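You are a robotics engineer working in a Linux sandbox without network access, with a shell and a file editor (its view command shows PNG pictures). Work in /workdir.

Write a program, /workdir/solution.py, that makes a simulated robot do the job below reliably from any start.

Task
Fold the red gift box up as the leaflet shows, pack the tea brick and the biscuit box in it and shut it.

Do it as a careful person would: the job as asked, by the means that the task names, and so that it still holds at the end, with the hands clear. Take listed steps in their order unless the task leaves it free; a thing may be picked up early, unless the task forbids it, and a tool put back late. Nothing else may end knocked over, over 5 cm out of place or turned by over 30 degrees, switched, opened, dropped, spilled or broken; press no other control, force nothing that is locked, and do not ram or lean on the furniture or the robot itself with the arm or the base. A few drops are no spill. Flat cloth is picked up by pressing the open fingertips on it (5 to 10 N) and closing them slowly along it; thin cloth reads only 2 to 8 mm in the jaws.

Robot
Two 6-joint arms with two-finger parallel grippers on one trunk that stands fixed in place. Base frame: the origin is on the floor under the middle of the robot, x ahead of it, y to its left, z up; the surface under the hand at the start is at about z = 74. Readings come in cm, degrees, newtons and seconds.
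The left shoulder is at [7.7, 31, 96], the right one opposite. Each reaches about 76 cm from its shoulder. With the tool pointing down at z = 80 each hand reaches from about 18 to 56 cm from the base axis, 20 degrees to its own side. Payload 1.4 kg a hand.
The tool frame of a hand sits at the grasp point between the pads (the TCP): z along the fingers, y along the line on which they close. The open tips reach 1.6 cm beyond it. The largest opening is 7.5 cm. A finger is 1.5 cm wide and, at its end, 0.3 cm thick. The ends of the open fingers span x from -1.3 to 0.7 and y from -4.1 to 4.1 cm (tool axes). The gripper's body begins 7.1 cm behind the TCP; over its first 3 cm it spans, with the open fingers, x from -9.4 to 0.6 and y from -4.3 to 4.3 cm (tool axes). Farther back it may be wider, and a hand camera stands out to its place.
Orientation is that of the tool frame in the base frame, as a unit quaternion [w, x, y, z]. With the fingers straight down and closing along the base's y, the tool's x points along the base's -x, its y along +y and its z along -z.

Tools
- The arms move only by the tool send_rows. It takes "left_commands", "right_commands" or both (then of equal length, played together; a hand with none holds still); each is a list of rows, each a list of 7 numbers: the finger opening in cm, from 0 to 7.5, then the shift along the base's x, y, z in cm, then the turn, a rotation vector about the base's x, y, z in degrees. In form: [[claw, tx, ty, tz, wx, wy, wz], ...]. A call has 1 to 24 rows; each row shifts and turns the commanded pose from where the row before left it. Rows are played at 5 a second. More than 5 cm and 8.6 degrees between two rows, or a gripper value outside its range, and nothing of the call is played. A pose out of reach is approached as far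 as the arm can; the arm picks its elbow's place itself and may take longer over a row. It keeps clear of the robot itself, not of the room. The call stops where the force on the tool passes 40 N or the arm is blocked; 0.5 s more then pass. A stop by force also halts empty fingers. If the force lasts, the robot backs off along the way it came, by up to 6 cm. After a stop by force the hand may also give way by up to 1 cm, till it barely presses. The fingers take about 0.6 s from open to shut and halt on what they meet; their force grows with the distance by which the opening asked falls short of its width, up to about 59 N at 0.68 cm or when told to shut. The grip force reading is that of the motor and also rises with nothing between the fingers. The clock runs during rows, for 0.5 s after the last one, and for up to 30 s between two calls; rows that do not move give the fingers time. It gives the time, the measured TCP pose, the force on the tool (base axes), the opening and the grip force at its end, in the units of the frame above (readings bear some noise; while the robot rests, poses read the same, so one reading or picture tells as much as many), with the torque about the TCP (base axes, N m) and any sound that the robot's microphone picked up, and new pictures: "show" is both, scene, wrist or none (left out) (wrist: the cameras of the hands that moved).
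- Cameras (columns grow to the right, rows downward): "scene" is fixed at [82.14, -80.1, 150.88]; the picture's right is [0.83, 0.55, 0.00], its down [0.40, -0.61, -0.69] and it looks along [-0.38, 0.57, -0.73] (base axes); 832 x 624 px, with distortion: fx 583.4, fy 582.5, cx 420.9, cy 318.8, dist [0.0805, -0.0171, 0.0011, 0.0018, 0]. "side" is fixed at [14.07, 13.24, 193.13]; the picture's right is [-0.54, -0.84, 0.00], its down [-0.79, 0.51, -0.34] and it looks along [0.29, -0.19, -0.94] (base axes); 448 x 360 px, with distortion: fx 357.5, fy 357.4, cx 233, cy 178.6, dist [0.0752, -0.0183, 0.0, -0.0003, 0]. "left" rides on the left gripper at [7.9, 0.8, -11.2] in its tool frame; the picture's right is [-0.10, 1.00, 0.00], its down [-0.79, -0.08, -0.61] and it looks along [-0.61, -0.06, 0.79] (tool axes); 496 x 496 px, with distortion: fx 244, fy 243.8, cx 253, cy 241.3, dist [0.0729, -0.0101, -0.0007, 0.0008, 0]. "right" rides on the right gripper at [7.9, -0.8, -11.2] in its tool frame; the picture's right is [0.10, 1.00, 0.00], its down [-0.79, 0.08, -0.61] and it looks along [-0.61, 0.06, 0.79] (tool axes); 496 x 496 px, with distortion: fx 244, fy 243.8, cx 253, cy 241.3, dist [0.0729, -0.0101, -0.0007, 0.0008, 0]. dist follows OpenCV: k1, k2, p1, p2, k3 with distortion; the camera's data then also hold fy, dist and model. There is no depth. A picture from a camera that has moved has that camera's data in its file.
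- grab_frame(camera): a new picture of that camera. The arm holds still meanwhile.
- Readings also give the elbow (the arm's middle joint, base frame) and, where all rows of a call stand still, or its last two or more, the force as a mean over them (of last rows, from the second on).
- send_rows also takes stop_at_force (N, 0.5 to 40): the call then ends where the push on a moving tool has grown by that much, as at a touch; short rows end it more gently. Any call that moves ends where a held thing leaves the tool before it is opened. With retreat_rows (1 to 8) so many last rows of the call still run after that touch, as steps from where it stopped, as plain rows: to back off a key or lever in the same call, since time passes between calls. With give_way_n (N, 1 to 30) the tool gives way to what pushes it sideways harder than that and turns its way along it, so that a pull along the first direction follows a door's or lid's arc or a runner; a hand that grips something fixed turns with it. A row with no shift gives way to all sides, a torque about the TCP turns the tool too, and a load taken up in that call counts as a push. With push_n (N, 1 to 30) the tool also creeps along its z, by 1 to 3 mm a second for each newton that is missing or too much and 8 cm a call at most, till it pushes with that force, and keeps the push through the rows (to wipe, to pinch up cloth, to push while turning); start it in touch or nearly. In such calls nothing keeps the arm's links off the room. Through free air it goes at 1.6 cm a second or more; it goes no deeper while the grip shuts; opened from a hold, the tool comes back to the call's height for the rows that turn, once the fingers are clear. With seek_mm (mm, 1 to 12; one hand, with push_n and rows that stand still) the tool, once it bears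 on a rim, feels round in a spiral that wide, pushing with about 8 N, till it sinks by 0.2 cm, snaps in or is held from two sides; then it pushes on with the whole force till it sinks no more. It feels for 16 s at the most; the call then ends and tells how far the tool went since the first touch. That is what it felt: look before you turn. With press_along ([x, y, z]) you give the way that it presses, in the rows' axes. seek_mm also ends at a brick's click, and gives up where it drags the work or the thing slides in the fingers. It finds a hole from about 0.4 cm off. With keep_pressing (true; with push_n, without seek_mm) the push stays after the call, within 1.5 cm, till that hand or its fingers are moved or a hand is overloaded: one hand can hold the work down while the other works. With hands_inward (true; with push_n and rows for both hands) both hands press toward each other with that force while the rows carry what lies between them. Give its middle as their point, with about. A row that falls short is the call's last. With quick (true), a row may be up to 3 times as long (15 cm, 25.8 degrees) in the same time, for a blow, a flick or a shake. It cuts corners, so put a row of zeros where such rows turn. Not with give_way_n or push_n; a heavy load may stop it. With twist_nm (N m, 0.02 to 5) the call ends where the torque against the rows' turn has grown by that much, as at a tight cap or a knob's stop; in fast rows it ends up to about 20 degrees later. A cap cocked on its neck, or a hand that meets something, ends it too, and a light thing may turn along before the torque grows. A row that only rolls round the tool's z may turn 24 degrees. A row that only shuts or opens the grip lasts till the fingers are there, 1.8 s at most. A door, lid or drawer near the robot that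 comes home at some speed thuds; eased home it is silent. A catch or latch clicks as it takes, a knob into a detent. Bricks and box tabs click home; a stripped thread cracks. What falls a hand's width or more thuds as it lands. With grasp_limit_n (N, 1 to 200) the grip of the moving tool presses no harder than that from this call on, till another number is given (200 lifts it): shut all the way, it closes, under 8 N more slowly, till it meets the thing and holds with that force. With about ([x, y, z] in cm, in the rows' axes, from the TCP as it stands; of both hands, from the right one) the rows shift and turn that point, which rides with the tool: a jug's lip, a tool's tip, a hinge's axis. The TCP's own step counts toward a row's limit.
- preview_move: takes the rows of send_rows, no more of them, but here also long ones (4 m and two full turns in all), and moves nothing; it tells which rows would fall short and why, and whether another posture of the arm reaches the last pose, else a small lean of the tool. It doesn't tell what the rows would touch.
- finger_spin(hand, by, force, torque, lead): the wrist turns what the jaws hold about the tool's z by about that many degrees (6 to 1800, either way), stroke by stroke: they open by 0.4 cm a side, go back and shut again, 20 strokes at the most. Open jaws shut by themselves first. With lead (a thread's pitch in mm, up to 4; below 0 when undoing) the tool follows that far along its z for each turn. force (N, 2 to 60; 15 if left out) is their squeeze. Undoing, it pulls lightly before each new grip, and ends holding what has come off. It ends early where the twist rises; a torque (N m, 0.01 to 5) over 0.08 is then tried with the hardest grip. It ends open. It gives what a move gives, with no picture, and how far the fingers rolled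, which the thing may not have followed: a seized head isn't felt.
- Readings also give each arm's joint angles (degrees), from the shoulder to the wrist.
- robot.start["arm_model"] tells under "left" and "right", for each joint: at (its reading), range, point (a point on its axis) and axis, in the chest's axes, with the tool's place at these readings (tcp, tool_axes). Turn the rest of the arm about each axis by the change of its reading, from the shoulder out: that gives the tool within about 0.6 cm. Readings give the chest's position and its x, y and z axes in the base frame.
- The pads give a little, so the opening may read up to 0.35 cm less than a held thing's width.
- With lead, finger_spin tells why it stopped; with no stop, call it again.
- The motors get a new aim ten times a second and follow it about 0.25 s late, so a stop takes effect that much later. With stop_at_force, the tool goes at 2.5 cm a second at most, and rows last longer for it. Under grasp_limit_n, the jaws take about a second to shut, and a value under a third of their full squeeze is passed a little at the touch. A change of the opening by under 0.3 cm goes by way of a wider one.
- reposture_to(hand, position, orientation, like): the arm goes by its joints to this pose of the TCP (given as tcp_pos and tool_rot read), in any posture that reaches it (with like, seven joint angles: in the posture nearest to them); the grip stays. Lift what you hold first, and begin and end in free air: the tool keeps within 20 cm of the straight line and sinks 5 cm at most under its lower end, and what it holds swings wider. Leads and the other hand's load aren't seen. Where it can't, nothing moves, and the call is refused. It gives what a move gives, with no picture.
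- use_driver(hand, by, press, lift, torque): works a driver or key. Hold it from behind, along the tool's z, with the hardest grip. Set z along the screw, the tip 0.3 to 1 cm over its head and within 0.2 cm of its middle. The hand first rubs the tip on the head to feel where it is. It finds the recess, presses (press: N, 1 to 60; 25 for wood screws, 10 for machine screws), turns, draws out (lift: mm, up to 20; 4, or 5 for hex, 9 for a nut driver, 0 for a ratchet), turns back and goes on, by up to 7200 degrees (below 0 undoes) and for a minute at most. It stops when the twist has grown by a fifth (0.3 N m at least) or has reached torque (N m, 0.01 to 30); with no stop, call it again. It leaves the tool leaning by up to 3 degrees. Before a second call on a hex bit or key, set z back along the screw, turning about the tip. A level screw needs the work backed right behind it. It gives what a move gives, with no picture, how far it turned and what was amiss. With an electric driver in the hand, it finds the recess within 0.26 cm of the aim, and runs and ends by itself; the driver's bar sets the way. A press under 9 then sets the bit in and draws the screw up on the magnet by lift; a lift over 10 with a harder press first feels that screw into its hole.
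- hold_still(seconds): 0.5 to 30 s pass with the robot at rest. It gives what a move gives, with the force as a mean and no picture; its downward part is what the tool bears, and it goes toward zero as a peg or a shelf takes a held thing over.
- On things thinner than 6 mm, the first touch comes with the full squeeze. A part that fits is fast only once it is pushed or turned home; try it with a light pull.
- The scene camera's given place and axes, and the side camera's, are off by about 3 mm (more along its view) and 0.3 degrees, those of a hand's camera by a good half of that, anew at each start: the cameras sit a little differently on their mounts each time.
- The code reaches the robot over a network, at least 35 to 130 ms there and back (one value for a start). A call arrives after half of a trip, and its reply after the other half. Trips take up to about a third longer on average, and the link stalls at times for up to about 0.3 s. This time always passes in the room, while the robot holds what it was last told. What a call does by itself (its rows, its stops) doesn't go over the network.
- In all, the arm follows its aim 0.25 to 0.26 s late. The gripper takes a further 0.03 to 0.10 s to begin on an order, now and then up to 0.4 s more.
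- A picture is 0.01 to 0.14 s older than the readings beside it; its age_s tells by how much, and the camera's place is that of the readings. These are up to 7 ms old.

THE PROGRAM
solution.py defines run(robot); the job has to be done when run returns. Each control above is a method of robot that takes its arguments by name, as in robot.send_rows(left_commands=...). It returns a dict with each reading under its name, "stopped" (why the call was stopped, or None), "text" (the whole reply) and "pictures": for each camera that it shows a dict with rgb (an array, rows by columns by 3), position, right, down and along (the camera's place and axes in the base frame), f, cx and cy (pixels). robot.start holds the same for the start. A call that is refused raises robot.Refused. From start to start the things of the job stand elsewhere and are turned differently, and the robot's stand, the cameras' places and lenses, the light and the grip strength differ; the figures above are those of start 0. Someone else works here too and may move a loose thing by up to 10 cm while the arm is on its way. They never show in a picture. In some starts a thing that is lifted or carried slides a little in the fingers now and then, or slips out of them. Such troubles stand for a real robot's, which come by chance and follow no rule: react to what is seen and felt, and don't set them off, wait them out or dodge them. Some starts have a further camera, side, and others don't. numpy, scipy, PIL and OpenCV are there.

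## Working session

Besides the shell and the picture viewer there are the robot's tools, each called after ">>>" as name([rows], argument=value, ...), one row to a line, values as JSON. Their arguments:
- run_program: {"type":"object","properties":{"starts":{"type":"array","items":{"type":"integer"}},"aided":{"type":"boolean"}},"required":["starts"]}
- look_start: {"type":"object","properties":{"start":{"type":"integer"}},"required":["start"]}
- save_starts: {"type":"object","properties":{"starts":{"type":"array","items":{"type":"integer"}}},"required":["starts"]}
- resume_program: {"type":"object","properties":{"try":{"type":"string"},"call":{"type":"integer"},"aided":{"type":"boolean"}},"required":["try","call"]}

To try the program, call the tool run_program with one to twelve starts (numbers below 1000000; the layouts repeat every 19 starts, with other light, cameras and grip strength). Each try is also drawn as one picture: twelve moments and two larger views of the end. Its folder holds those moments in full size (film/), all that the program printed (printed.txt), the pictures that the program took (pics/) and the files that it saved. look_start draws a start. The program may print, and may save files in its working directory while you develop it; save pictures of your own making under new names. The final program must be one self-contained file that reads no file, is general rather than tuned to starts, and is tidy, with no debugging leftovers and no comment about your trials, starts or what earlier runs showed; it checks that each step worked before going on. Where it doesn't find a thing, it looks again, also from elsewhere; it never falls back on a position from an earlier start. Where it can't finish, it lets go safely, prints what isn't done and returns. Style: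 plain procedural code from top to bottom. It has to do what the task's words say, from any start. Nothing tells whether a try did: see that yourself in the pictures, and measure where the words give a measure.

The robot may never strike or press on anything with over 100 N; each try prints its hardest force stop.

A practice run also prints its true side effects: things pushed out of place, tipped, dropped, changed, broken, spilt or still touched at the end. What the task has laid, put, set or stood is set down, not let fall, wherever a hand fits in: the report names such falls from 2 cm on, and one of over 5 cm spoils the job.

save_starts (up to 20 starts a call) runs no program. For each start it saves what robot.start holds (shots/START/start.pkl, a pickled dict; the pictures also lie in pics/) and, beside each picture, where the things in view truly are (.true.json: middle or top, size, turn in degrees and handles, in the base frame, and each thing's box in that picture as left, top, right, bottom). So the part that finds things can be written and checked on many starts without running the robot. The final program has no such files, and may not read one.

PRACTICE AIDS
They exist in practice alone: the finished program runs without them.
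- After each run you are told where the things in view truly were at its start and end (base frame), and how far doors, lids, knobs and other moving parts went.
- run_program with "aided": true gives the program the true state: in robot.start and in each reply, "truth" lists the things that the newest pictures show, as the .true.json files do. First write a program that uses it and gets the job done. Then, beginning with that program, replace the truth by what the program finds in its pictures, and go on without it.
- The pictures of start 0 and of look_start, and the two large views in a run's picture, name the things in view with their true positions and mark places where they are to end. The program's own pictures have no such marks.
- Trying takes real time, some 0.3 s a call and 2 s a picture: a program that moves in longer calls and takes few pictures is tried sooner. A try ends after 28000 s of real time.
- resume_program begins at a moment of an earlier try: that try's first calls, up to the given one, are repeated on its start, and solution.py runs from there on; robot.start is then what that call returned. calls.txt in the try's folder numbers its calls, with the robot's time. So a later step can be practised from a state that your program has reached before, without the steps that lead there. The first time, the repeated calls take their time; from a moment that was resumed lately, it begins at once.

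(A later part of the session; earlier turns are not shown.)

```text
truly, parts that move: red gift box left inner wall turns from 90 (shut) to 0 (open) degrees: 0 at the start, 0 to 107.7 on the way, 89.5 at the end; red gift box left wall top turns from 90 (shut) to 0 (open) degrees: 0 at the start, 0 to 98.7 on the way, 89.9 at the end; red gift box right inner wall turns from 90 (shut) to 0 (open) degrees: 0 at the start, -0.1 to 110.1 on the way, 91.7 at the end; red gift box left outer wall turns from 90 (shut) to 0 (open) degrees: -0 at the start, -0.1 to 90.4 on the way, 89.5 at the end; red gift box right front ear turns from 90 (shut) to 0 (open) degrees: -0 at the start, -19.6 to 152.4 on the way, 89.5 at the end; red gift box left front ear turns from 90 (shut) to 0 (open) degrees: -0 at the start, -19.6 to 153.3 on the way, 89.5 at the end; red gift box right wall top turns from 90 (shut) to 0 (open) degrees: 0 at the start, -0.1 to 98 on the way, 87.6 at the end; red gift box right outer wall turns from 90 (shut) to 0 (open) degrees: -0 at the start, -0.1 to 91.8 on the way, 89.5 at the end
The box is folded, packed and shut.

start 127: the program ran to its end; ended at 869 s after 430 calls; force stops 0; side effects: none; picture: runs/072_start127/film.png
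truly, at the start (base frame, cm): red gift box middle [36.5, 3.5, 74.1], turned -63.0 degrees; tea brick middle [64.1, 23.3, 75.0], turned 131.0 degrees; red gift box inside top [36.8, 3.7, 74.3], turned -63.0 degrees; biscuit box middle [43.3, -32.0, 74.9], turned 141.0 degrees; red gift box right front ear middle [33.9, -11.3, 74.1], turned to -0.0 degrees (shut 90.0, open 0.0); red gift box front wall middle [28.3, -0.6, 74.1], turned to 0.0 degrees (shut 90.0, open 0.0); red gift box right outer wall middle [42.4, -8.2, 74.1], turned to -0.0 degrees (shut 90.0, open 0.0); red gift box right wall top middle [44.0, -11.4, 74.1], turned to 0.0 degrees (shut 90.0, open 0.0); red gift box right inner wall middle [45.6, -14.5, 74.1], turned to 0.0 degrees (shut 90.0, open 0.0); red gift box right back ear middle [50.0, -3.2, 74.1], turned to 0.0 degrees (shut 90.0, open 0.0); red gift box left front ear middle [22.9, 10.3, 74.1], turned to -0.0 degrees (shut 90.0, open 0.0); red gift box back wall middle [44.6, 7.7, 74.1], turned to -0.0 degrees (shut 90.0, open 0.0); red gift box left outer wall middle [30.6, 15.2, 74.1], turned to -0.0 degrees (shut 90.0, open 0.0); red gift box left inner wall middle [27.3, 21.6, 74.1], turned to 0.0 degrees (shut 90.0, open 0.0); red gift box right lid wing middle [57.7, 1.8, 74.1], turned to 0.0 degrees (shut 90.0, open 0.0); red gift box left wall top middle [28.9, 18.4, 74.1], turned to 0.0 degrees (shut 90.0, open 0.0)
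truly, at the end (base frame, cm): red gift box middle [38.9, 11.3, 74.1], turned -95.0 degrees; tea brick middle [40.2, 14.1, 75.3], turned 174.0 degrees; biscuit box middle [39.0, 7.6, 75.2], turned 175.0 degrees; red gift box left wall top middle [39.8, 20.8, 80.7], turned to 90.3 degrees (shut 90.0, open 0.0); red gift box right wall top middle [38.1, 1.8, 80.7], turned to 81.7 degrees (shut 90.0, open 0.0); red gift box left front ear middle [36.4, 21.0, 77.4], turned to 89.5 degrees (shut 90.0, open 0.0); red gift box left outer wall middle [39.8, 21.1, 77.4], turned to 89.5 degrees (shut 90.0, open 0.0); red gift box right outer wall middle [38.0, 1.5, 77.4], turned to 89.6 degrees (shut 90.0, open 0.0); red gift box left inner wall middle [39.8, 20.4, 77.4], turned to 89.1 degrees (shut 90.0, open 0.0); red gift box left lid wing middle [40.5, 19.5, 78.0], turned to 97.8 degrees (shut 90.0, open 0.0); red gift box right inner wall middle [38.1, 2.2, 77.5], turned to 97.6 degrees (shut 90.0, open 0.0); red gift box right front ear middle [34.7, 2.1, 77.4], turned to 89.5 degrees (shut 90.0, open 0.0); red gift box right lid wing middle [39.0, 2.9, 78.0], turned to 97.9 degrees (shut 90.0, open 0.0); red gift box right back ear middle [41.6, 1.5, 77.5], turned to 89.5 degrees (shut 90.0, open 0.0); red gift box left back ear middle [43.4, 20.4, 77.5], turned to 89.5 degrees (shut 90.0, open 0.0); red gift box lid middle [39.7, 11.2, 80.4], turned to 97.9 degrees (shut 90.0, open 0.0)
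truly, parts that move: red gift box right front ear turns from 90 (shut) to 0 (open) degrees: -0 at the start, -24.2 to 152.1 on the way, 89.5 at the end; red gift box front wall turns from 90 (shut) to 0 (open) degrees: 0 at the start, 0 to 145.1 on the way, 88.1 at the end; red gift box right outer wall turns from 90 (shut) to 0 (open) degrees: -0 at the start, -0.1 to 91.2 on the way, 89.6 at the end; red gift box right wall top turns from 90 (shut) to 0 (open) degrees: 0 at the start, 0 to 98.2 on the way, 81.7 at the end; red gift box right inner wall turns from 90 (shut) to 0 (open) degrees: 0 at the start, 0 to 107.8 on the way, 97.6 at the end; red gift box right back ear turns from 90 (shut) to 0 (open) degrees: 0 at the start, -0.1 to 172 on the way, 89.5 at the end; red gift box left front ear turns from 90 (shut) to 0 (open) degrees: -0 at the start, -24.2 to 152.8 on the way, 89.5 at the end; red gift box back wall turns from 90 (shut) to 0 (open) degrees: -0 at the start, -2.3 to 92.3 on the way, 84.4 at the end
left side wall: the left wall's tabs did not click
The box is folded, packed and shut.

start 128: the program ran to its end; ended at 756 s after 363 calls; force stops 0; side effects: none; picture: runs/072_start128/film.png
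truly, at the start (base frame, cm): red gift box middle [40.0, 1.8, 74.1], turned -97.0 degrees; tea brick middle [53.2, 23.2, 75.0], turned -133.0 degrees; red gift box inside top [40.4, 1.7, 74.3], turned -97.0 degrees; biscuit box middle [48.5, -25.8, 74.9], turned 175.0 degrees; red gift box left inner wall middle [42.3, 21.9, 74.1], turned to 0.0 degrees (shut 90.0, open 0.0); red gift box right inner wall middle [37.7, -18.3, 74.1], turned to 0.0 degrees (shut 90.0, open 0.0); red gift box left wall top middle [41.9, 18.4, 74.1], turned to 0.0 degrees (shut 90.0, open 0.0); red gift box left front ear middle [32.4, 14.9, 74.1], turned to -0.0 degrees (shut 90.0, open 0.0); red gift box right wall top middle [38.1, -14.8, 74.1], turned to 0.0 degrees (shut 90.0, open 0.0); red gift box left outer wall middle [41.5, 14.8, 74.1], turned to -0.0 degrees (shut 90.0, open 0.0)
truly, at the end (base frame, cm): red gift box middle [38.0, 11.4, 74.1], turned -95.0 degrees; tea brick middle [39.3, 14.3, 75.3], turned 174.0 degrees; red gift box inside top [38.4, 11.4, 74.3], turned -95.0 degrees; biscuit box middle [38.0, 7.7, 75.2], turned 175.0 degrees; red gift box left wall top middle [38.9, 20.9, 80.6], turned to 92.6 degrees (shut 90.0, open 0.0); red gift box right wall top middle [37.1, 1.9, 80.7], turned to 86.7 degrees (shut 90.0, open 0.0); red gift box left front ear middle [35.6, 21.2, 77.3], turned to 89.5 degrees (shut 90.0, open 0.0); red gift box left outer wall middle [39.0, 21.2, 77.4], turned to 89.6 degrees (shut 90.0, open 0.0); red gift box right outer wall middle [37.1, 1.6, 77.4], turned to 89.6 degrees (shut 90.0, open 0.0); red gift box left inner wall middle [38.9, 20.5, 77.4], turned to 86.7 degrees (shut 90.0, open 0.0); red gift box right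 inner wall middle [37.2, 2.3, 77.5], turned to 92.7 degrees (shut 90.0, open 0.0); red gift box left lid wing middle [39.5, 19.7, 78.0], turned to 97.7 degrees (shut 90.0, open 0.0); red gift box right front ear middle [33.8, 2.2, 77.3], turned to 89.5 degrees (shut 90.0, open 0.0); red gift box right lid wing middle [37.9, 3.0, 78.0], turned to 97.7 degrees (shut 90.0, open 0.0); red gift box right back ear middle [40.6, 1.6, 77.5], turned to 89.5 degrees (shut 90.0, open 0.0); red gift box left back ear middle [42.4, 20.5, 77.5], turned to 89.5 degrees (shut 90.0, open 0.0)
truly, parts that move: red gift box left inner wall turns from 90 (shut) to 0 (open) degrees: 0 at the start, 0 to 108.3 on the way, 86.7 at the end; red gift box right inner wall turns from 90 (shut) to 0 (open) degrees: 0 at the start, 0 to 103.8 on the way, 92.7 at the end; red gift box left wall top turns from 90 (shut) to 0 (open) degrees: 0 at the start, 0 to 99.2 on the way, 92.6 at the end; red gift box left front ear turns from 90 (shut) to 0 (open) degrees: -0 at the start, -24.6 to 153.1 on the way, 89.5 at the end; red gift box right wall top turns from 90 (shut) to 0 (open) degrees: 0 at the start, 0 to 99.3 on the way, 86.7 at the end; red gift box left outer wall turns from 90 (shut) to 0 (open) degrees: -0 at the start, -0.1 to 90.4 on the way, 89.6 at the end; red gift box right outer wall turns from 90 (shut) to 0 (open) degrees: -0 at the start, -0.1 to 90.6 on the way, 89.6 at the end; red gift box right back ear turns from 90 (shut) to 0 (open) degrees: 0 at the start, 0 to 169.3 on the way, 89.5 at the end
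The box is folded, packed and shut.

start 129: the program ran to its end; ended at 759 s after 355 calls; force stops 0; side effects: none; picture: runs/072_start129/film.png
truly, at the start (base frame, cm): red gift box middle [35.0, -0.3, 74.1], turned -92.0 degrees; tea brick middle [48.7, 19.1, 75.0], turned -80.0 degrees; red gift box inside top [35.4, -0.3, 74.3], turned -92.0 degrees; biscuit box middle [49.3, -28.4, 74.9], turned -14.0 degrees; red gift box left inner wall middle [35.6, 19.9, 74.1], turned to 0.0 degrees (shut 90.0, open 0.0); red gift box right inner wall middle [34.5, -20.5, 74.1], turned to 0.0 degrees (shut 90.0, open 0.0); red gift box left wall top middle [35.5, 16.4, 74.1], turned to 0.0 degrees (shut 90.0, open 0.0); red gift box left front ear middle [26.4, 12.1, 74.1], turned to -0.0 degrees (shut 90.0, open 0.0); red gift box left outer wall middle [35.4, 12.8, 74.1], turned to -0.0 degrees (shut 90.0, open 0.0); red gift box right wall top middle [34.6, -17.0, 74.1], turned to 0.0 degrees (shut 90.0, open 0.0); leaflet middle [70.5, -37.7, 87.3], turned -90.0 degrees
truly, at the end (base frame, cm): red gift box middle [38.2, 10.0, 74.1], turned -97.0 degrees; tea brick middle [39.4, 13.0, 75.3], turned -6.0 degrees; red gift box inside top [38.6, 9.9, 74.3], turned -97.0 degrees; biscuit box middle [38.1, 6.3, 75.2], turned -7.0 degrees; red gift box left wall top middle [39.3, 19.4, 80.7], turned to 89.0 degrees (shut 90.0, open 0.0); red gift box right wall top middle [37.1, 0.5, 80.7], turned to 82.4 degrees (shut 90.0, open 0.0); red gift box left front ear middle [36.0, 19.8, 77.3], turned to 89.5 degrees (shut 90.0, open 0.0); red gift box left outer wall middle [39.3, 19.8, 77.4], turned to 89.6 degrees (shut 90.0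, open 0.0); red gift box right outer wall middle [37.1, 0.2, 77.4], turned to 89.6 degrees (shut 90.0, open 0.0); red gift box left inner wall middle [39.2, 19.1, 77.5], turned to 90.3 degrees (shut 90.0, open 0.0); red gift box right inner wall middle [37.2, 0.9, 77.5], turned to 96.9 degrees (shut 90.0, open 0.0); red gift box right front ear middle [33.8, 0.9, 77.3], turned to 89.5 degrees (shut 90.0, open 0.0); red gift box left lid wing middle [40.0, 18.2, 78.0], turned to 97.6 degrees (shut 90.0, open 0.0); red gift box right lid wing middle [38.1, 1.6, 78.0], turned to 97.8 degrees (shut 90.0, open 0.0); red gift box right back ear middle [40.7, 0.1, 77.5], turned to 89.5 degrees (shut 90.0, open 0.0); red gift box left back ear middle [42.8, 19.0, 77.5], turned to 89.6 degrees (shut 90.0, open 0.0)
truly, parts that move: red gift box left inner wall turns from 90 (shut) to 0 (open) degrees: 0 at the start, 0 to 108.7 on the way, 90.3 at the end; red gift box right inner wall turns from 90 (shut) to 0 (open) degrees: 0 at the start, 0 to 110.6 on the way, 96.9 at the end; red gift box left wall top turns from 90 (shut) to 0 (open) degrees: 0 at the start, 0 to 99.2 on the way, 89 at the end; red gift box left front ear turns from 90 (shut) to 0 (open) degrees: -0 at the start, -23.5 to 152.4 on the way, 89.5 at the end; red gift box left outer wall turns from 90 (shut) to 0 (open) degrees: -0 at the start, -0.1 to 90.4 on the way, 89.6 at the end; red gift box right wall top turns from 90 (shut) to 0 (open) degrees: 0 at the start, 0 to 99.2 on the way, 82.4 at the end; red gift box right outer wall turns from 90 (shut) to 0 (open) degrees: -0 at the start, -0.1 to 91.3 on the way, 89.6 at the end; red gift box right back ear turns from 90 (shut) to 0 (open) degrees: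 0 at the start, 0 to 171.9 on the way, 89.5 at the end
The box is folded, packed and shut.

start 130: the program ran to its end; ended at 748 s after 368 calls; force stops 0; side effects: none; picture: runs/072_start130/film.png
truly, at the start (base frame, cm): red gift box middle [35.0, -1.1, 74.1], turned -78.0 degrees; tea brick middle [60.4, 24.1, 75.0], turned 52.0 degrees; red gift box inside top [35.4, -1.0, 74.3], turned -78.0 degrees; biscuit box middle [55.7, -26.5, 74.9], turned -47.0 degrees; red gift box right front ear middle [28.6, -14.8, 74.1], turned to -0.0 degrees (shut 90.0, open 0.0); red gift box front wall middle [26.0, -3.0, 74.1], turned to 0.0 degrees (shut 90.0, open 0.0); red gift box right outer wall middle [37.6, -13.9, 74.1], turned to -0.0 degrees (shut 90.0, open 0.0); red gift box right wall top middle [38.4, -17.4, 74.1], turned to 0.0 degrees (shut 90.0, open 0.0); red gift box right inner wall middle [39.1, -20.9, 74.1], turned to 0.0 degrees (shut 90.0, open 0.0); red gift box left front ear middle [23.7, 8.9, 74.1], turned to -0.0 degrees (shut 90.0, open 0.0); red gift box right back ear middle [46.3, -11.1, 74.1], turned to 0.0 degrees (shut 90.0, open 0.0); red gift box back wall middle [43.9, 0.8, 74.1], turned to -0.0 degrees (shut 90.0, open 0.0); red gift box left outer wall middle [32.3, 11.7, 74.1], turned to -0.0 degrees (shut 90.0, open 0.0); red gift box left wall top middle [31.6, 15.2, 74.1], turned to 0.0 degrees (shut 90.0, open 0.0); red gift box left back ear middle [41.3, 12.6, 74.1], turned to 0.0 degrees (shut 90.0, open 0.0); red gift box left inner wall middle [30.8, 18.7, 74.1], turned to 0.0 degrees (shut 90.0, open 0.0)
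truly, at the end (base frame, cm): red gift box middle [37.4, 11.1, 74.1], turned -96.0 degrees; tea brick middle [38.9, 14.1, 75.3], turned -5.0 degrees; red gift box inside top [37.8, 11.1, 74.3], turned -96.0 degrees; biscuit box middle [37.5, 7.6, 75.2], turned -6.0 degrees; red gift box right wall top middle [36.5, 1.7, 80.7], turned to 86.5 degrees (shut 90.0, open 0.0); red gift box left wall top middle [38.4, 20.6, 80.6], turned to 92.7 degrees (shut 90.0, open 0.0); red gift box left front ear middle [35.1, 20.9, 77.3], turned to 89.5 degrees (shut 90.0, open 0.0); red gift box right outer wall middle [36.4, 1.3, 77.4], turned to 89.6 degrees (shut 90.0, open 0.0); red gift box left outer wall middle [38.4, 20.9, 77.4], turned to 89.6 degrees (shut 90.0, open 0.0); red gift box right inner wall middle [36.5, 2.0, 77.5], turned to 92.9 degrees (shut 90.0, open 0.0); red gift box left inner wall middle [38.4, 20.2, 77.4], turned to 86.7 degrees (shut 90.0, open 0.0); red gift box right back ear middle [40.0, 1.3, 77.5], turned to 89.5 degrees (shut 90.0, open 0.0); red gift box right lid wing middle [37.4, 2.7, 78.0], turned to 97.6 degrees (shut 90.0, open 0.0); red gift box right front ear middle [33.1, 2.0, 77.3], turned to 89.5 degrees (shut 90.0, open 0.0); red gift box left lid wing middle [39.1, 19.4, 78.0], turned to 97.3 degrees (shut 90.0, open 0.0); red gift box left back ear middle [42.0, 20.2, 77.5], turned to 89.5 degrees (shut 90.0, open 0.0)
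truly, parts that move: red gift box right front ear turns from 90 (shut) to 0 (open) degrees: -0 at the start, -25.8 to 152.4 on the way, 89.5 at the end; red gift box front wall turns from 90 (shut) to 0 (open) degrees: 0 at the start, 0 to 145.7 on the way, 88.2 at the end; red gift box right outer wall turns from 90 (shut) to 0 (open) degrees: -0 at the start, -0.1 to 91.1 on the way, 89.6 at the end; red gift box right wall top turns from 90 (shut) to 0 (open) degrees: 0 at the start, 0 to 99.2 on the way, 86.5 at the end; red gift box right inner wall turns from 90 (shut) to 0 (open) degrees: 0 at the start, -0.1 to 102 on the way, 92.9 at the end; red gift box left front ear turns from 90 (shut) to 0 (open) degrees: -0 at the start, -25.8 to 152.5 on the way, 89.5 at the end; red gift box right back ear turns from 90 (shut) to 0 (open) degrees: 0 at the start, 0 to 172 on the way, 89.5 at the end; red gift box back wall turns from 90 (shut) to 0 (open) degrees: -0 at the start, -0.2 to 92.3 on the way, 84.8 at the end
tea brick: stopped in row 11 (left hand): the held thing left the tool; the commanded pose is now the measured one
The box is folded, packed and shut.

start 131: the program ran to its end; ended at 797 s after 384 calls; force stops 0; side effects: none; picture: runs/072_start131/film.png
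truly, at the start (base frame, cm): red gift box middle [40.6, 3.0, 74.1], turned -60.0 degrees; tea brick middle [52.3, 37.5, 75.0], turned 82.0 degrees; red gift box inside top [41.0, 3.2, 74.3], turned -60.0 degrees; biscuit box middle [48.9, -27.9, 74.9], turned 1.0 degrees; red gift box right front ear middle [38.9, -12.0, 74.1], turned to -0.0 degrees (shut 90.0, open 0.0); red gift box front wall middle [32.7, -1.6, 74.1], turned to 0.0 degrees (shut 90.0, open 0.0); red gift box right outer wall middle [47.2, -8.4, 74.1], turned to -0.0 degrees (shut 90.0, open 0.0); red gift box right wall top middle [48.9, -11.5, 74.1], turned to 0.0 degrees (shut 90.0, open 0.0); red gift box right inner wall middle [50.7, -14.5, 74.1], turned to 0.0 degrees (shut 90.0, open 0.0); red gift box left front ear middle [26.7, 9.0, 74.1], turned to -0.0 degrees (shut 90.0, open 0.0); red gift box right back ear middle [54.5, -3.0, 74.1], turned to 0.0 degrees (shut 90.0, open 0.0); red gift box back wall middle [48.6, 7.6, 74.1], turned to -0.0 degrees (shut 90.0, open 0.0); red gift box left outer wall middle [34.1, 14.3, 74.1], turned to -0.0 degrees (shut 90.0, open 0.0); red gift box left wall top middle [32.3, 17.4, 74.1], turned to 0.0 degrees (shut 90.0, open 0.0); red gift box left back ear middle [42.4, 18.0, 74.1], turned to 0.0 degrees (shut 90.0, open 0.0); red gift box left inner wall middle [30.5, 20.5, 74.1], turned to 0.0 degrees (shut 90.0, open 0.0)
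truly, at the end (base frame, cm): red gift box middle [38.5, 11.7, 74.1], turned -95.0 degrees; tea brick middle [39.7, 14.8, 75.3], turned -3.0 degrees; red gift box inside top [38.9, 11.7, 74.3], turned -95.0 degrees; biscuit box middle [38.6, 7.8, 75.2], turned -4.0 degrees; red gift box left wall top middle [39.4, 21.2, 80.6], turned to 93.8 degrees (shut 90.0, open 0.0); red gift box right wall top middle [37.7, 2.3, 80.7], turned to 86.4 degrees (shut 90.0, open 0.0); red gift box left front ear middle [36.1, 21.5, 77.3], turned to 89.5 degrees (shut 90.0, open 0.0); red gift box left outer wall middle [39.4, 21.6, 77.4], turned to 89.6 degrees (shut 90.0, open 0.0); red gift box left inner wall middle [39.4, 20.8, 77.4], turned to 85.6 degrees (shut 90.0, open 0.0); red gift box left lid wing middle [39.9, 20.0, 78.0], turned to 97.7 degrees (shut 90.0, open 0.0); red gift box right outer wall middle [37.7, 1.9, 77.4], turned to 89.6 degrees (shut 90.0, open 0.0); red gift box right front ear middle [34.3, 2.6, 77.3], turned to 89.5 degrees (shut 90.0, open 0.0); red gift box right inner wall middle [37.7, 2.6, 77.5], turned to 92.9 degrees (shut 90.0, open 0.0); red gift box left back ear middle [42.9, 20.9, 77.4], turned to 89.5 degrees (shut 90.0, open 0.0); red gift box right lid wing middle [38.4, 3.3, 78.0], turned to 97.5 degrees (shut 90.0, open 0.0); red gift box right back ear middle [41.2, 1.9, 77.4], turned to 89.5 degrees (shut 90.0, open 0.0)
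truly, parts that move: red gift box right front ear turns from 90 (shut) to 0 (open) degrees: -0 at the start, -26 to 153.5 on the way, 89.5 at the end; red gift box front wall turns from 90 (shut) to 0 (open) degrees: 0 at the start, 0 to 145.8 on the way, 88.4 at the end; red gift box right outer wall turns from 90 (shut) to 0 (open) degrees: -0 at the start, -0.1 to 90.5 on the way, 89.6 at the end; red gift box right wall top turns from 90 (shut) to 0 (open) degrees: 0 at the start, 0 to 99.4 on the way, 86.4 at the end; red gift box right inner wall turns from 90 (shut) to 0 (open) degrees: 0 at the start, 0 to 109 on the way, 92.9 at the end; red gift box left front ear turns from 90 (shut) to 0 (open) degrees: -0 at the start, -26 to 153.3 on the way, 89.5 at the end; red gift box right back ear turns from 90 (shut) to 0 (open) degrees: 0 at the start, 0 to 170.1 on the way, 89.5 at the end; red gift box back wall turns from 90 (shut) to 0 (open) degrees: -0 at the start, -0 to 92.3 on the way, 86 at the end
The box is folded, packed and shut.

start 132: the program ran to its end; ended at 746 s after 364 calls; force stops 0; side effects: none; picture: runs/072_start132/film.png
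truly, at the start (base frame, cm): red gift box middle [40.0, -1.8, 74.1], turned -92.0 degrees; tea brick middle [61.8, 21.0, 75.0], turned 143.0 degrees; red gift box inside top [40.4, -1.8, 74.3], turned -92.0 degrees; biscuit box middle [39.8, -35.1, 74.9], turned -59.0 degrees; red gift box right front ear middle [30.6, -13.7, 74.1], turned to -0.0 degrees (shut 90.0, open 0.0); red gift box right outer wall middle [39.6, -14.9, 74.1], turned to -0.0 degrees (shut 90.0, open 0.0); red gift box right wall top middle [39.5, -18.5, 74.1], turned to 0.0 degrees (shut 90.0, open 0.0); red gift box right inner wall middle [39.4, -22.0, 74.1], turned to 0.0 degrees (shut 90.0, open 0.0); red gift box front wall middle [30.8, -1.6, 74.1], turned to 0.0 degrees (shut 90.0, open 0.0); red gift box right back ear middle [48.6, -14.2, 74.1], turned to 0.0 degrees (shut 90.0, open 0.0); red gift box back wall middle [49.1, -2.1, 74.1], turned to -0.0 degrees (shut 90.0, open 0.0); red gift box left front ear middle [31.3, 10.6, 74.1], turned to -0.0 degrees (shut 90.0, open 0.0); red gift box left inner wall middle [40.5, 18.4, 74.1], turned to 0.0 degrees (shut 90.0, open 0.0); red gift box right lid wing middle [57.8, -13.4, 74.1], turned to 0.0 degrees (shut 90.0, open 0.0); red gift box left outer wall middle [40.3, 11.3, 74.1], turned to -0.0 degrees (shut 90.0, open 0.0); red gift box left wall top middle [40.4, 14.9, 74.1], turned to 0.0 degrees (shut 90.0, open 0.0)
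truly, at the end (base frame, cm): red gift box middle [38.3, 11.3, 74.1], turned -96.0 degrees; tea brick middle [39.9, 14.4, 75.3], turned 174.0 degrees; red gift box inside top [38.7, 11.2, 74.3], turned -96.0 degrees; biscuit box middle [38.3, 7.3, 75.2], turned -6.0 degrees; red gift box left wall top middle [39.3, 20.8, 80.6], turned to 91.6 degrees (shut 90.0, open 0.0); red gift box right wall top middle [37.3, 1.8, 80.7], turned to 83.7 degrees (shut 90.0, open 0.0); red gift box left front ear middle [35.9, 21.1, 77.4], turned to 89.5 degrees (shut 90.0, open 0.0); red gift box left outer wall middle [39.3, 21.1, 77.4], turned to 89.5 degrees (shut 90.0, open 0.0); red gift box left inner wall middle [39.2, 20.4, 77.4], turned to 87.8 degrees (shut 90.0, open 0.0); red gift box right outer wall middle [37.2, 1.5, 77.4], turned to 89.6 degrees (shut 90.0, open 0.0); red gift box left lid wing middle [39.8, 19.6, 78.0], turned to 97.6 degrees (shut 90.0, open 0.0); red gift box right inner wall middle [37.3, 2.2, 77.5], turned to 95.6 degrees (shut 90.0, open 0.0); red gift box right front ear middle [33.9, 2.2, 77.4], turned to 89.5 degrees (shut 90.0, open 0.0); red gift box right lid wing middle [38.1, 2.9, 78.0], turned to 97.6 degrees (shut 90.0, open 0.0); red gift box right back ear middle [40.8, 1.5, 77.5], turned to 89.5 degrees (shut 90.0, open 0.0); red gift box left back ear middle [42.8, 20.4, 77.5], turned to 89.5 degrees (shut 90.0, open 0.0)
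truly, parts that move: red gift box right front ear turns from 90 (shut) to 0 (open) degrees: -0 at the start, -22.2 to 152.7 on the way, 89.5 at the end; red gift box right outer wall turns from 90 (shut) to 0 (open) degrees: -0 at the start, -0.1 to 91.3 on the way, 89.6 at the end; red gift box right wall top turns from 90 (shut) to 0 (open) degrees: 0 at the start, 0 to 99 on the way, 83.7 at the end; red gift box right inner wall turns from 90 (shut) to 0 (open) degrees: 0 at the start, 0 to 104.5 on the way, 95.6 at the end; red gift box front wall turns from 90 (shut) to 0 (open) degrees: 0 at the start, 0 to 144.4 on the way, 87.3 at the end; red gift box right back ear turns from 90 (shut) to 0 (open) degrees: 0 at the start, 0 to 171.4 on the way, 89.5 at the end; red gift box back wall turns from 90 (shut) to 0 (open) degrees: -0 at the start, -1.4 to 91.6 on the way, 85.7 at the end; red gift box left front ear turns from 90 (shut) to 0 (open) degrees: -0 at the start, -22.2 to 152.8 on the way, 89.5 at the end
The box is folded, packed and shut.

start 48213: the program ran to its end; ended at 773 s after 383 calls; force stops 0; side effects: none; picture: runs/072_start48213/film.png
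truly, at the start (base frame, cm): red gift box middle [30.7, 0.0, 74.1], turned -64.0 degrees; tea brick middle [58.8, 24.4, 75.0], turned -6.0 degrees; red gift box inside top [31.1, 0.2, 74.3], turned -64.0 degrees; biscuit box middle [46.7, -33.5, 74.9], turned 134.0 degrees; red gift box right wall top middle [37.9, -15.0, 74.1], turned to 0.0 degrees (shut 90.0, open 0.0); red gift box right inner wall middle [39.4, -18.2, 74.1], turned to 0.0 degrees (shut 90.0, open 0.0); red gift box left back ear middle [33.6, 14.9, 74.1], turned to 0.0 degrees (shut 90.0, open 0.0); red gift box right outer wall middle [36.4, -11.8, 74.1], turned to -0.0 degrees (shut 90.0, open 0.0); red gift box left outer wall middle [25.1, 11.8, 74.1], turned to -0.0 degrees (shut 90.0, open 0.0); red gift box right front ear middle [27.8, -14.8, 74.1], turned to -0.0 degrees (shut 90.0, open 0.0); red gift box back wall middle [39.0, 4.0, 74.1], turned to -0.0 degrees (shut 90.0, open 0.0); red gift box left wall top middle [23.5, 15.1, 74.1], turned to 0.0 degrees (shut 90.0, open 0.0); red gift box left lid wing middle [42.3, 17.9, 74.1], turned to 0.0 degrees (shut 90.0, open 0.0); red gift box left inner wall middle [22.0, 18.3, 74.1], turned to 0.0 degrees (shut 90.0, open 0.0); red gift box right back ear middle [44.1, -7.0, 74.1], turned to 0.0 degrees (shut 90.0, open 0.0); red gift box lid middle [47.1, 7.9, 74.1], turned to -0.0 degrees (shut 90.0, open 0.0)
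truly, at the end (base frame, cm): red gift box middle [37.9, 11.0, 74.1], turned -95.0 degrees; tea brick middle [39.1, 13.8, 75.3], turned -4.0 degrees; biscuit box middle [37.9, 7.3, 75.2], turned 175.0 degrees; red gift box left wall top middle [38.7, 20.4, 80.6], turned to 91.9 degrees (shut 90.0, open 0.0); red gift box right wall top middle [37.1, 1.5, 80.6], turned to 91.9 degrees (shut 90.0, open 0.0); red gift box left front ear middle [35.4, 20.7, 77.3], turned to 89.5 degrees (shut 90.0, open 0.0); red gift box left outer wall middle [38.7, 20.8, 77.4], turned to 89.6 degrees (shut 90.0, open 0.0); red gift box right outer wall middle [37.1, 1.1, 77.4], turned to 89.6 degrees (shut 90.0, open 0.0); red gift box right front ear middle [33.8, 1.7, 77.3], turned to 89.5 degrees (shut 90.0, open 0.0); red gift box left inner wall middle [38.7, 20.1, 77.4], turned to 87.5 degrees (shut 90.0, open 0.0); red gift box right inner wall middle [37.2, 1.8, 77.4], turned to 87.5 degrees (shut 90.0, open 0.0); red gift box right lid wing middle [37.9, 2.5, 78.0], turned to 97.5 degrees (shut 90.0, open 0.0); red gift box left lid wing middle [39.3, 19.2, 78.0], turned to 97.7 degrees (shut 90.0, open 0.0); red gift box right back ear middle [40.6, 1.2, 77.5], turned to 89.5 degrees (shut 90.0, open 0.0); red gift box left back ear middle [42.2, 20.1, 77.5], turned to 89.5 degrees (shut 90.0, open 0.0); red gift box lid middle [38.6, 10.9, 80.4], turned to 96.8 degrees (shut 90.0, open 0.0)
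truly, parts that move: red gift box right wall top turns from 90 (shut) to 0 (open) degrees: 0 at the start, 0 to 99.4 on the way, 91.9 at the end; red gift box right inner wall turns from 90 (shut) to 0 (open) degrees: 0 at the start, 0 to 109.3 on the way, 87.5 at the end; red gift box left back ear turns from 90 (shut) to 0 (open) degrees: 0 at the start, 0 to 167.6 on the way, 89.5 at the end; red gift box right outer wall turns from 90 (shut) to 0 (open) degrees: -0 at the start, -0.1 to 90.9 on the way, 89.6 at the end; red gift box left outer wall turns from 90 (shut) to 0 (open) degrees: -0 at the start, -0.1 to 90.4 on the way, 89.6 at the end; red gift box right front ear turns from 90 (shut) to 0 (open) degrees: -0 at the start, -27.9 to 152 on the way, 89.5 at the end; red gift box back wall turns from 90 (shut) to 0 (open) degrees: -0 at the start, -2.7 to 91.7 on the way, 85.5 at the end; red gift box left wall top turns from 90 (shut) to 0 (open) degrees: 0 at the start, 0 to 99.5 on the way, 91.9 at the end
The box is folded, packed and shut.

start 530977: the program ran to its end; ended at 762 s after 378 calls; force stops 0; side effects: none; picture: runs/072_start530977/film.png
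truly, at the start (base frame, cm): red gift box middle [35.1, -14.7, 74.1], turned -58.0 degrees; tea brick middle [51.1, 18.2, 75.0], turned -71.0 degrees; red gift box inside top [35.5, -14.5, 74.3], turned -58.0 degrees; biscuit box middle [43.1, -44.6, 74.9], turned -135.0 degrees; red gift box right front ear middle [33.9, -29.8, 74.1], turned to -0.0 degrees (shut 90.0, open 0.0); red gift box right inner wall middle [45.9, -31.8, 74.1], turned to 0.0 degrees (shut 90.0, open 0.0); red gift box left inner wall middle [24.4, 2.4, 74.1], turned to 0.0 degrees (shut 90.0, open 0.0); red gift box right wall top middle [44.0, -28.8, 74.1], turned to 0.0 degrees (shut 90.0, open 0.0); red gift box left lid wing middle [44.7, 4.4, 74.1], turned to 0.0 degrees (shut 90.0, open 0.0); red gift box right outer wall middle [42.1, -25.8, 74.1], turned to -0.0 degrees (shut 90.0, open 0.0); red gift box left back ear middle [36.3, 0.4, 74.1], turned to 0.0 degrees (shut 90.0, open 0.0); red gift box left wall top middle [26.3, -0.6, 74.1], turned to 0.0 degrees (shut 90.0, open 0.0)
truly, at the end (base frame, cm): red gift box middle [37.5, 10.8, 74.1], turned -95.0 degrees; tea brick middle [38.9, 13.8, 75.3], turned -5.0 degrees; red gift box inside top [37.9, 10.7, 74.3], turned -95.0 degrees; biscuit box middle [37.7, 7.2, 75.2], turned 175.0 degrees; red gift box left wall top middle [38.4, 20.3, 80.7], turned to 82.0 degrees (shut 90.0, open 0.0); red gift box right wall top middle [36.6, 1.3, 80.7], turned to 87.6 degrees (shut 90.0, open 0.0); red gift box left front ear middle [35.0, 20.6, 77.3], turned to 89.5 degrees (shut 90.0, open 0.0); red gift box left outer wall middle [38.4, 20.6, 77.4], turned to 89.6 degrees (shut 90.0, open 0.0); red gift box right outer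 wall middle [36.6, 1.0, 77.4], turned to 89.5 degrees (shut 90.0, open 0.0); red gift box left inner wall middle [38.4, 19.9, 77.5], turned to 97.3 degrees (shut 90.0, open 0.0); red gift box right inner wall middle [36.7, 1.7, 77.5], turned to 91.7 degrees (shut 90.0, open 0.0); red gift box right front ear middle [33.3, 1.6, 77.3], turned to 89.5 degrees (shut 90.0, open 0.0); red gift box left lid wing middle [39.2, 19.1, 78.0], turned to 97.3 degrees (shut 90.0, open 0.0); red gift box right back ear middle [40.2, 1.0, 77.5], turned to 89.5 degrees (shut 90.0, open 0.0); red gift box right lid wing middle [37.6, 2.4, 78.0], turned to 97.8 degrees (shut 90.0, open 0.0); red gift box left back ear middle [42.0, 19.9, 77.5], turned to 89.5 degrees (shut 90.0, open 0.0)
truly, parts that move: red gift box right front ear turns from 90 (shut) to 0 (open) degrees: -0 at the start, -22.4 to 152.4 on the way, 89.5 at the end; red gift box right inner wall turns from 90 (shut) to 0 (open) degrees: 0 at the start, 0 to 110 on the way, 91.7 at the end; red gift box left inner wall turns from 90 (shut) to 0 (open) degrees: 0 at the start, 0 to 110.4 on the way, 97.3 at the end; red gift box right wall top turns from 90 (shut) to 0 (open) degrees: 0 at the start, 0 to 99.1 on the way, 87.6 at the end; red gift box left lid wing turns from 90 (shut) to 0 (open) degrees: 0 at the start, 0 to 172 on the way, 97.3 at the end; red gift box right outer wall turns from 90 (shut) to 0 (open) degrees: -0 at the start, -0.1 to 91.6 on the way, 89.5 at the end; red gift box left back ear turns from 90 (shut) to 0 (open) degrees: 0 at the start, 0 to 172 on the way, 89.5 at the end; red gift box left wall top turns from 90 (shut) to 0 (open) degrees: 0 at the start, 0 to 98.9 on the way, 82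 at the end
The box is folded, packed and shut.

start 901442: the program ran to its end; ended at 744 s after 367 calls; force stops 0; side effects: none; picture: runs/072_start901442/film.png
truly, at the start (base frame, cm): red gift box middle [40.3, -1.6, 74.1], turned -56.0 degrees; tea brick middle [39.5, 30.7, 75.0], turned 150.0 degrees; red gift box inside top [40.6, -1.4, 74.3], turned -56.0 degrees; biscuit box middle [49.9, -39.5, 74.9], turned 144.0 degrees; red gift box left wall top middle [31.0, 12.3, 74.1], turned to 0.0 degrees (shut 90.0, open 0.0); red gift box left outer wall middle [33.0, 9.3, 74.1], turned to -0.0 degrees (shut 90.0, open 0.0); red gift box left inner wall middle [29.0, 15.2, 74.1], turned to 0.0 degrees (shut 90.0, open 0.0); red gift box left front ear middle [26.1, 3.5, 74.1], turned to -0.0 degrees (shut 90.0, open 0.0); red gift box left back ear middle [41.0, 13.5, 74.1], turned to 0.0 degrees (shut 90.0, open 0.0); red gift box front wall middle [32.7, -6.7, 74.1], turned to 0.0 degrees (shut 90.0, open 0.0); red gift box right front ear middle [39.6, -16.7, 74.1], turned to -0.0 degrees (shut 90.0, open 0.0); red gift box back wall middle [47.9, 3.5, 74.1], turned to -0.0 degrees (shut 90.0, open 0.0); red gift box left lid wing middle [49.2, 17.8, 74.1], turned to 0.0 degrees (shut 90.0, open 0.0); red gift box right outer wall middle [47.6, -12.5, 74.1], turned to -0.0 degrees (shut 90.0, open 0.0); red gift box right wall top middle [49.6, -15.4, 74.1], turned to 0.0 degrees (shut 90.0, open 0.0); red gift box lid middle [55.4, 8.5, 74.1], turned to -0.0 degrees (shut 90.0, open 0.0)
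truly, at the end (base frame, cm): red gift box middle [37.6, 11.0, 74.1], turned -92.0 degrees; tea brick middle [38.9, 14.3, 75.3], turned 177.0 degrees; red gift box inside top [38.0, 11.0, 74.3], turned -92.0 degrees; biscuit box middle [37.9, 7.3, 75.2], turned 177.0 degrees; red gift box left wall top middle [38.0, 20.6, 80.7], turned to 87.0 degrees (shut 90.0, open 0.0); red gift box right wall top middle [37.2, 1.5, 80.7], turned to 89.3 degrees (shut 90.0, open 0.0); red gift box left front ear middle [34.7, 20.7, 77.3], turned to 89.5 degrees (shut 90.0, open 0.0); red gift box left outer wall middle [38.0, 20.9, 77.4], turned to 89.6 degrees (shut 90.0, open 0.0); red gift box right outer wall middle [37.2, 1.2, 77.4], turned to 89.6 degrees (shut 90.0, open 0.0); red gift box left inner wall middle [38.0, 20.2, 77.5], turned to 92.4 degrees (shut 90.0, open 0.0); red gift box right front ear middle [33.9, 1.7, 77.3], turned to 89.5 degrees (shut 90.0, open 0.0); red gift box left lid wing middle [38.8, 19.4, 78.0], turned to 97.6 degrees (shut 90.0, open 0.0); red gift box right inner wall middle [37.2, 1.9, 77.5], turned to 90.1 degrees (shut 90.0, open 0.0); red gift box right lid wing middle [38.1, 2.6, 78.0], turned to 96.8 degrees (shut 90.0, open 0.0); red gift box right back ear middle [40.8, 1.4, 77.5], turned to 89.5 degrees (shut 90.0, open 0.0); red gift box left back ear middle [41.6, 20.4, 77.5], turned to 89.5 degrees (shut 90.0, open 0.0)
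truly, parts that move: red gift box left wall top turns from 90 (shut) to 0 (open) degrees: 0 at the start, 0 to 99.5 on the way, 87 at the end; red gift box left outer wall turns from 90 (shut) to 0 (open) degrees: -0 at the start, -0.1 to 90.4 on the way, 89.6 at the end; red gift box left inner wall turns from 90 (shut) to 0 (open) degrees: 0 at the start, 0 to 108.1 on the way, 92.4 at the end; red gift box left front ear turns from 90 (shut) to 0 (open) degrees: -0 at the start, -27.9 to 153.2 on the way, 89.5 at the end; red gift box left back ear turns from 90 (shut) to 0 (open) degrees: 0 at the start, -1.3 to 170.5 on the way, 89.5 at the end; red gift box front wall turns from 90 (shut) to 0 (open) degrees: 0 at the start, 0 to 147 on the way, 88.6 at the end; red gift box right front ear turns from 90 (shut) to 0 (open) degrees: -0 at the start, -27.9 to 152.6 on the way, 89.5 at the end; red gift box back wall turns from 90 (shut) to 0 (open) degrees: -0 at the start, -0.4 to 91.9 on the way, 84.4 at the end
The box is folded, packed and shut.
```

```bash
cd /workdir && for d in runs/071_start* runs/072_start*; do cmp -s solution.py $d/solution.py && r=same || r=DIFFERENT; echo "$d $r | $(cat $d/printed.txt | cut -c1-80 | tr '\n' '|')"; done; grep -n -i "truth\|pickle\|open(\|DRY\|dev(\|trace(" solution.py; python3 - <<'E'
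import glob
from PIL import Image, ImageDraw
W=Image.new('RGB',(400*4,320*3))
for i,s in enumerate([124,125,126,127,128,129,130,131,132,48213,530977,901442]):
    f=sorted(glob.glob('runs/072_start%d/pics/*_left.png'%s))[-1]
    im=Image.open(f).convert('RGB').crop((60,20,460,340)); ImageDraw.Draw(im).text((5,5),str(s),fill='yellow')
    W.paste(im,(400*(i%4),320*(i//4)))
W.save('/tmp/ends2.png')
E
```

```text
runs/071_start114 same | tea brick: stopped in row 7 (left hand): the held thing left the tool; the comma|The box is folded, packed and shut.|
runs/071_start115 same | The box is folded, packed and shut.|
runs/071_start116 same | The box is folded, packed and shut.|
runs/071_start117 same | The box is folded, packed and shut.|
runs/071_start118 same | The box is folded, packed and shut.|
runs/071_start119 same | The box is folded, packed and shut.|
runs/071_start120 same | The box is folded, packed and shut.|
runs/071_start121 same | The box is folded, packed and shut.|
runs/071_start122 same | The box is folded, packed and shut.|
runs/071_start123 same | tea brick: the fingers missed the tea brick|The box is folded, packed and shut.|
runs/072_start124 same | The box is folded, packed and shut.|
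runs/072_start125 same | tea brick: the tea brick has slid in the fingers|The box is folded, packed and shut.|
runs/072_start126 same | The box is folded, packed and shut.|
runs/072_start127 same | left side wall: the left wall's tabs did not click|The box is folded, packed and shut.|
runs/072_start128 same | The box is folded, packed and shut.|
runs/072_start129 same | The box is folded, packed and shut.|
runs/072_start130 same | tea brick: stopped in row 11 (left hand): the held thing left the tool; the comm|The box is folded, packed and shut.|
runs/072_start131 same | The box is folded, packed and shut.|
runs/072_start132 same | The box is folded, packed and shut.|
runs/072_start48213 same | The box is folded, packed and shut.|
runs/072_start530977 same | The box is folded, packed and shut.|
runs/072_start901442 same | The box is folded, packed and shut.|
```

View /tmp/ends2.png

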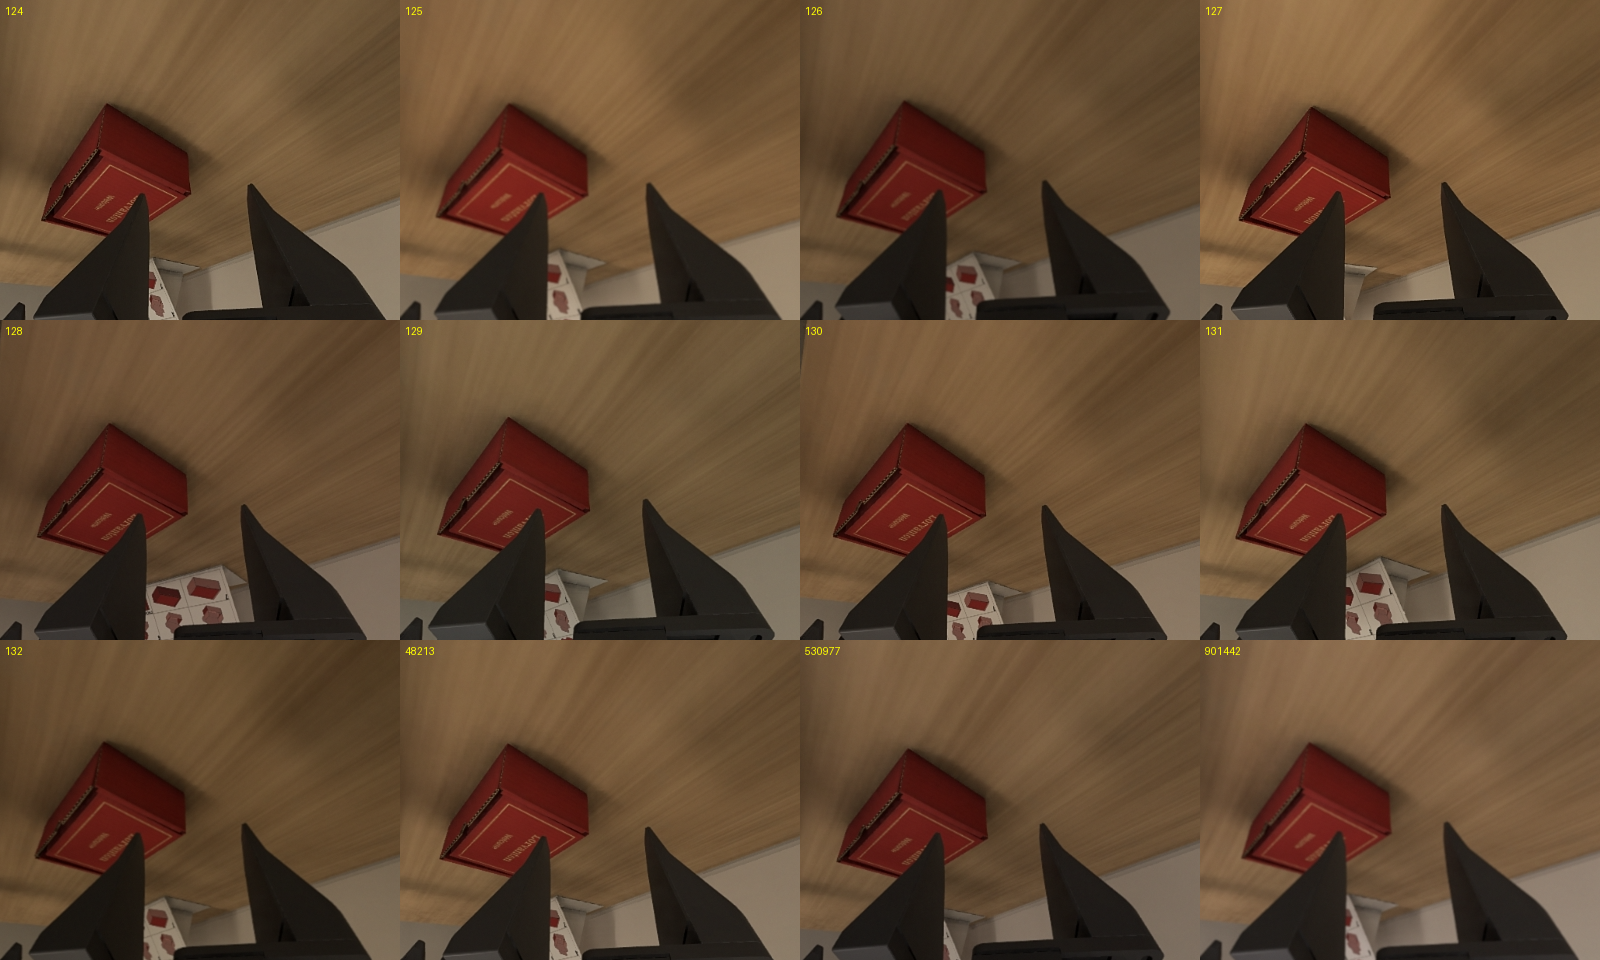

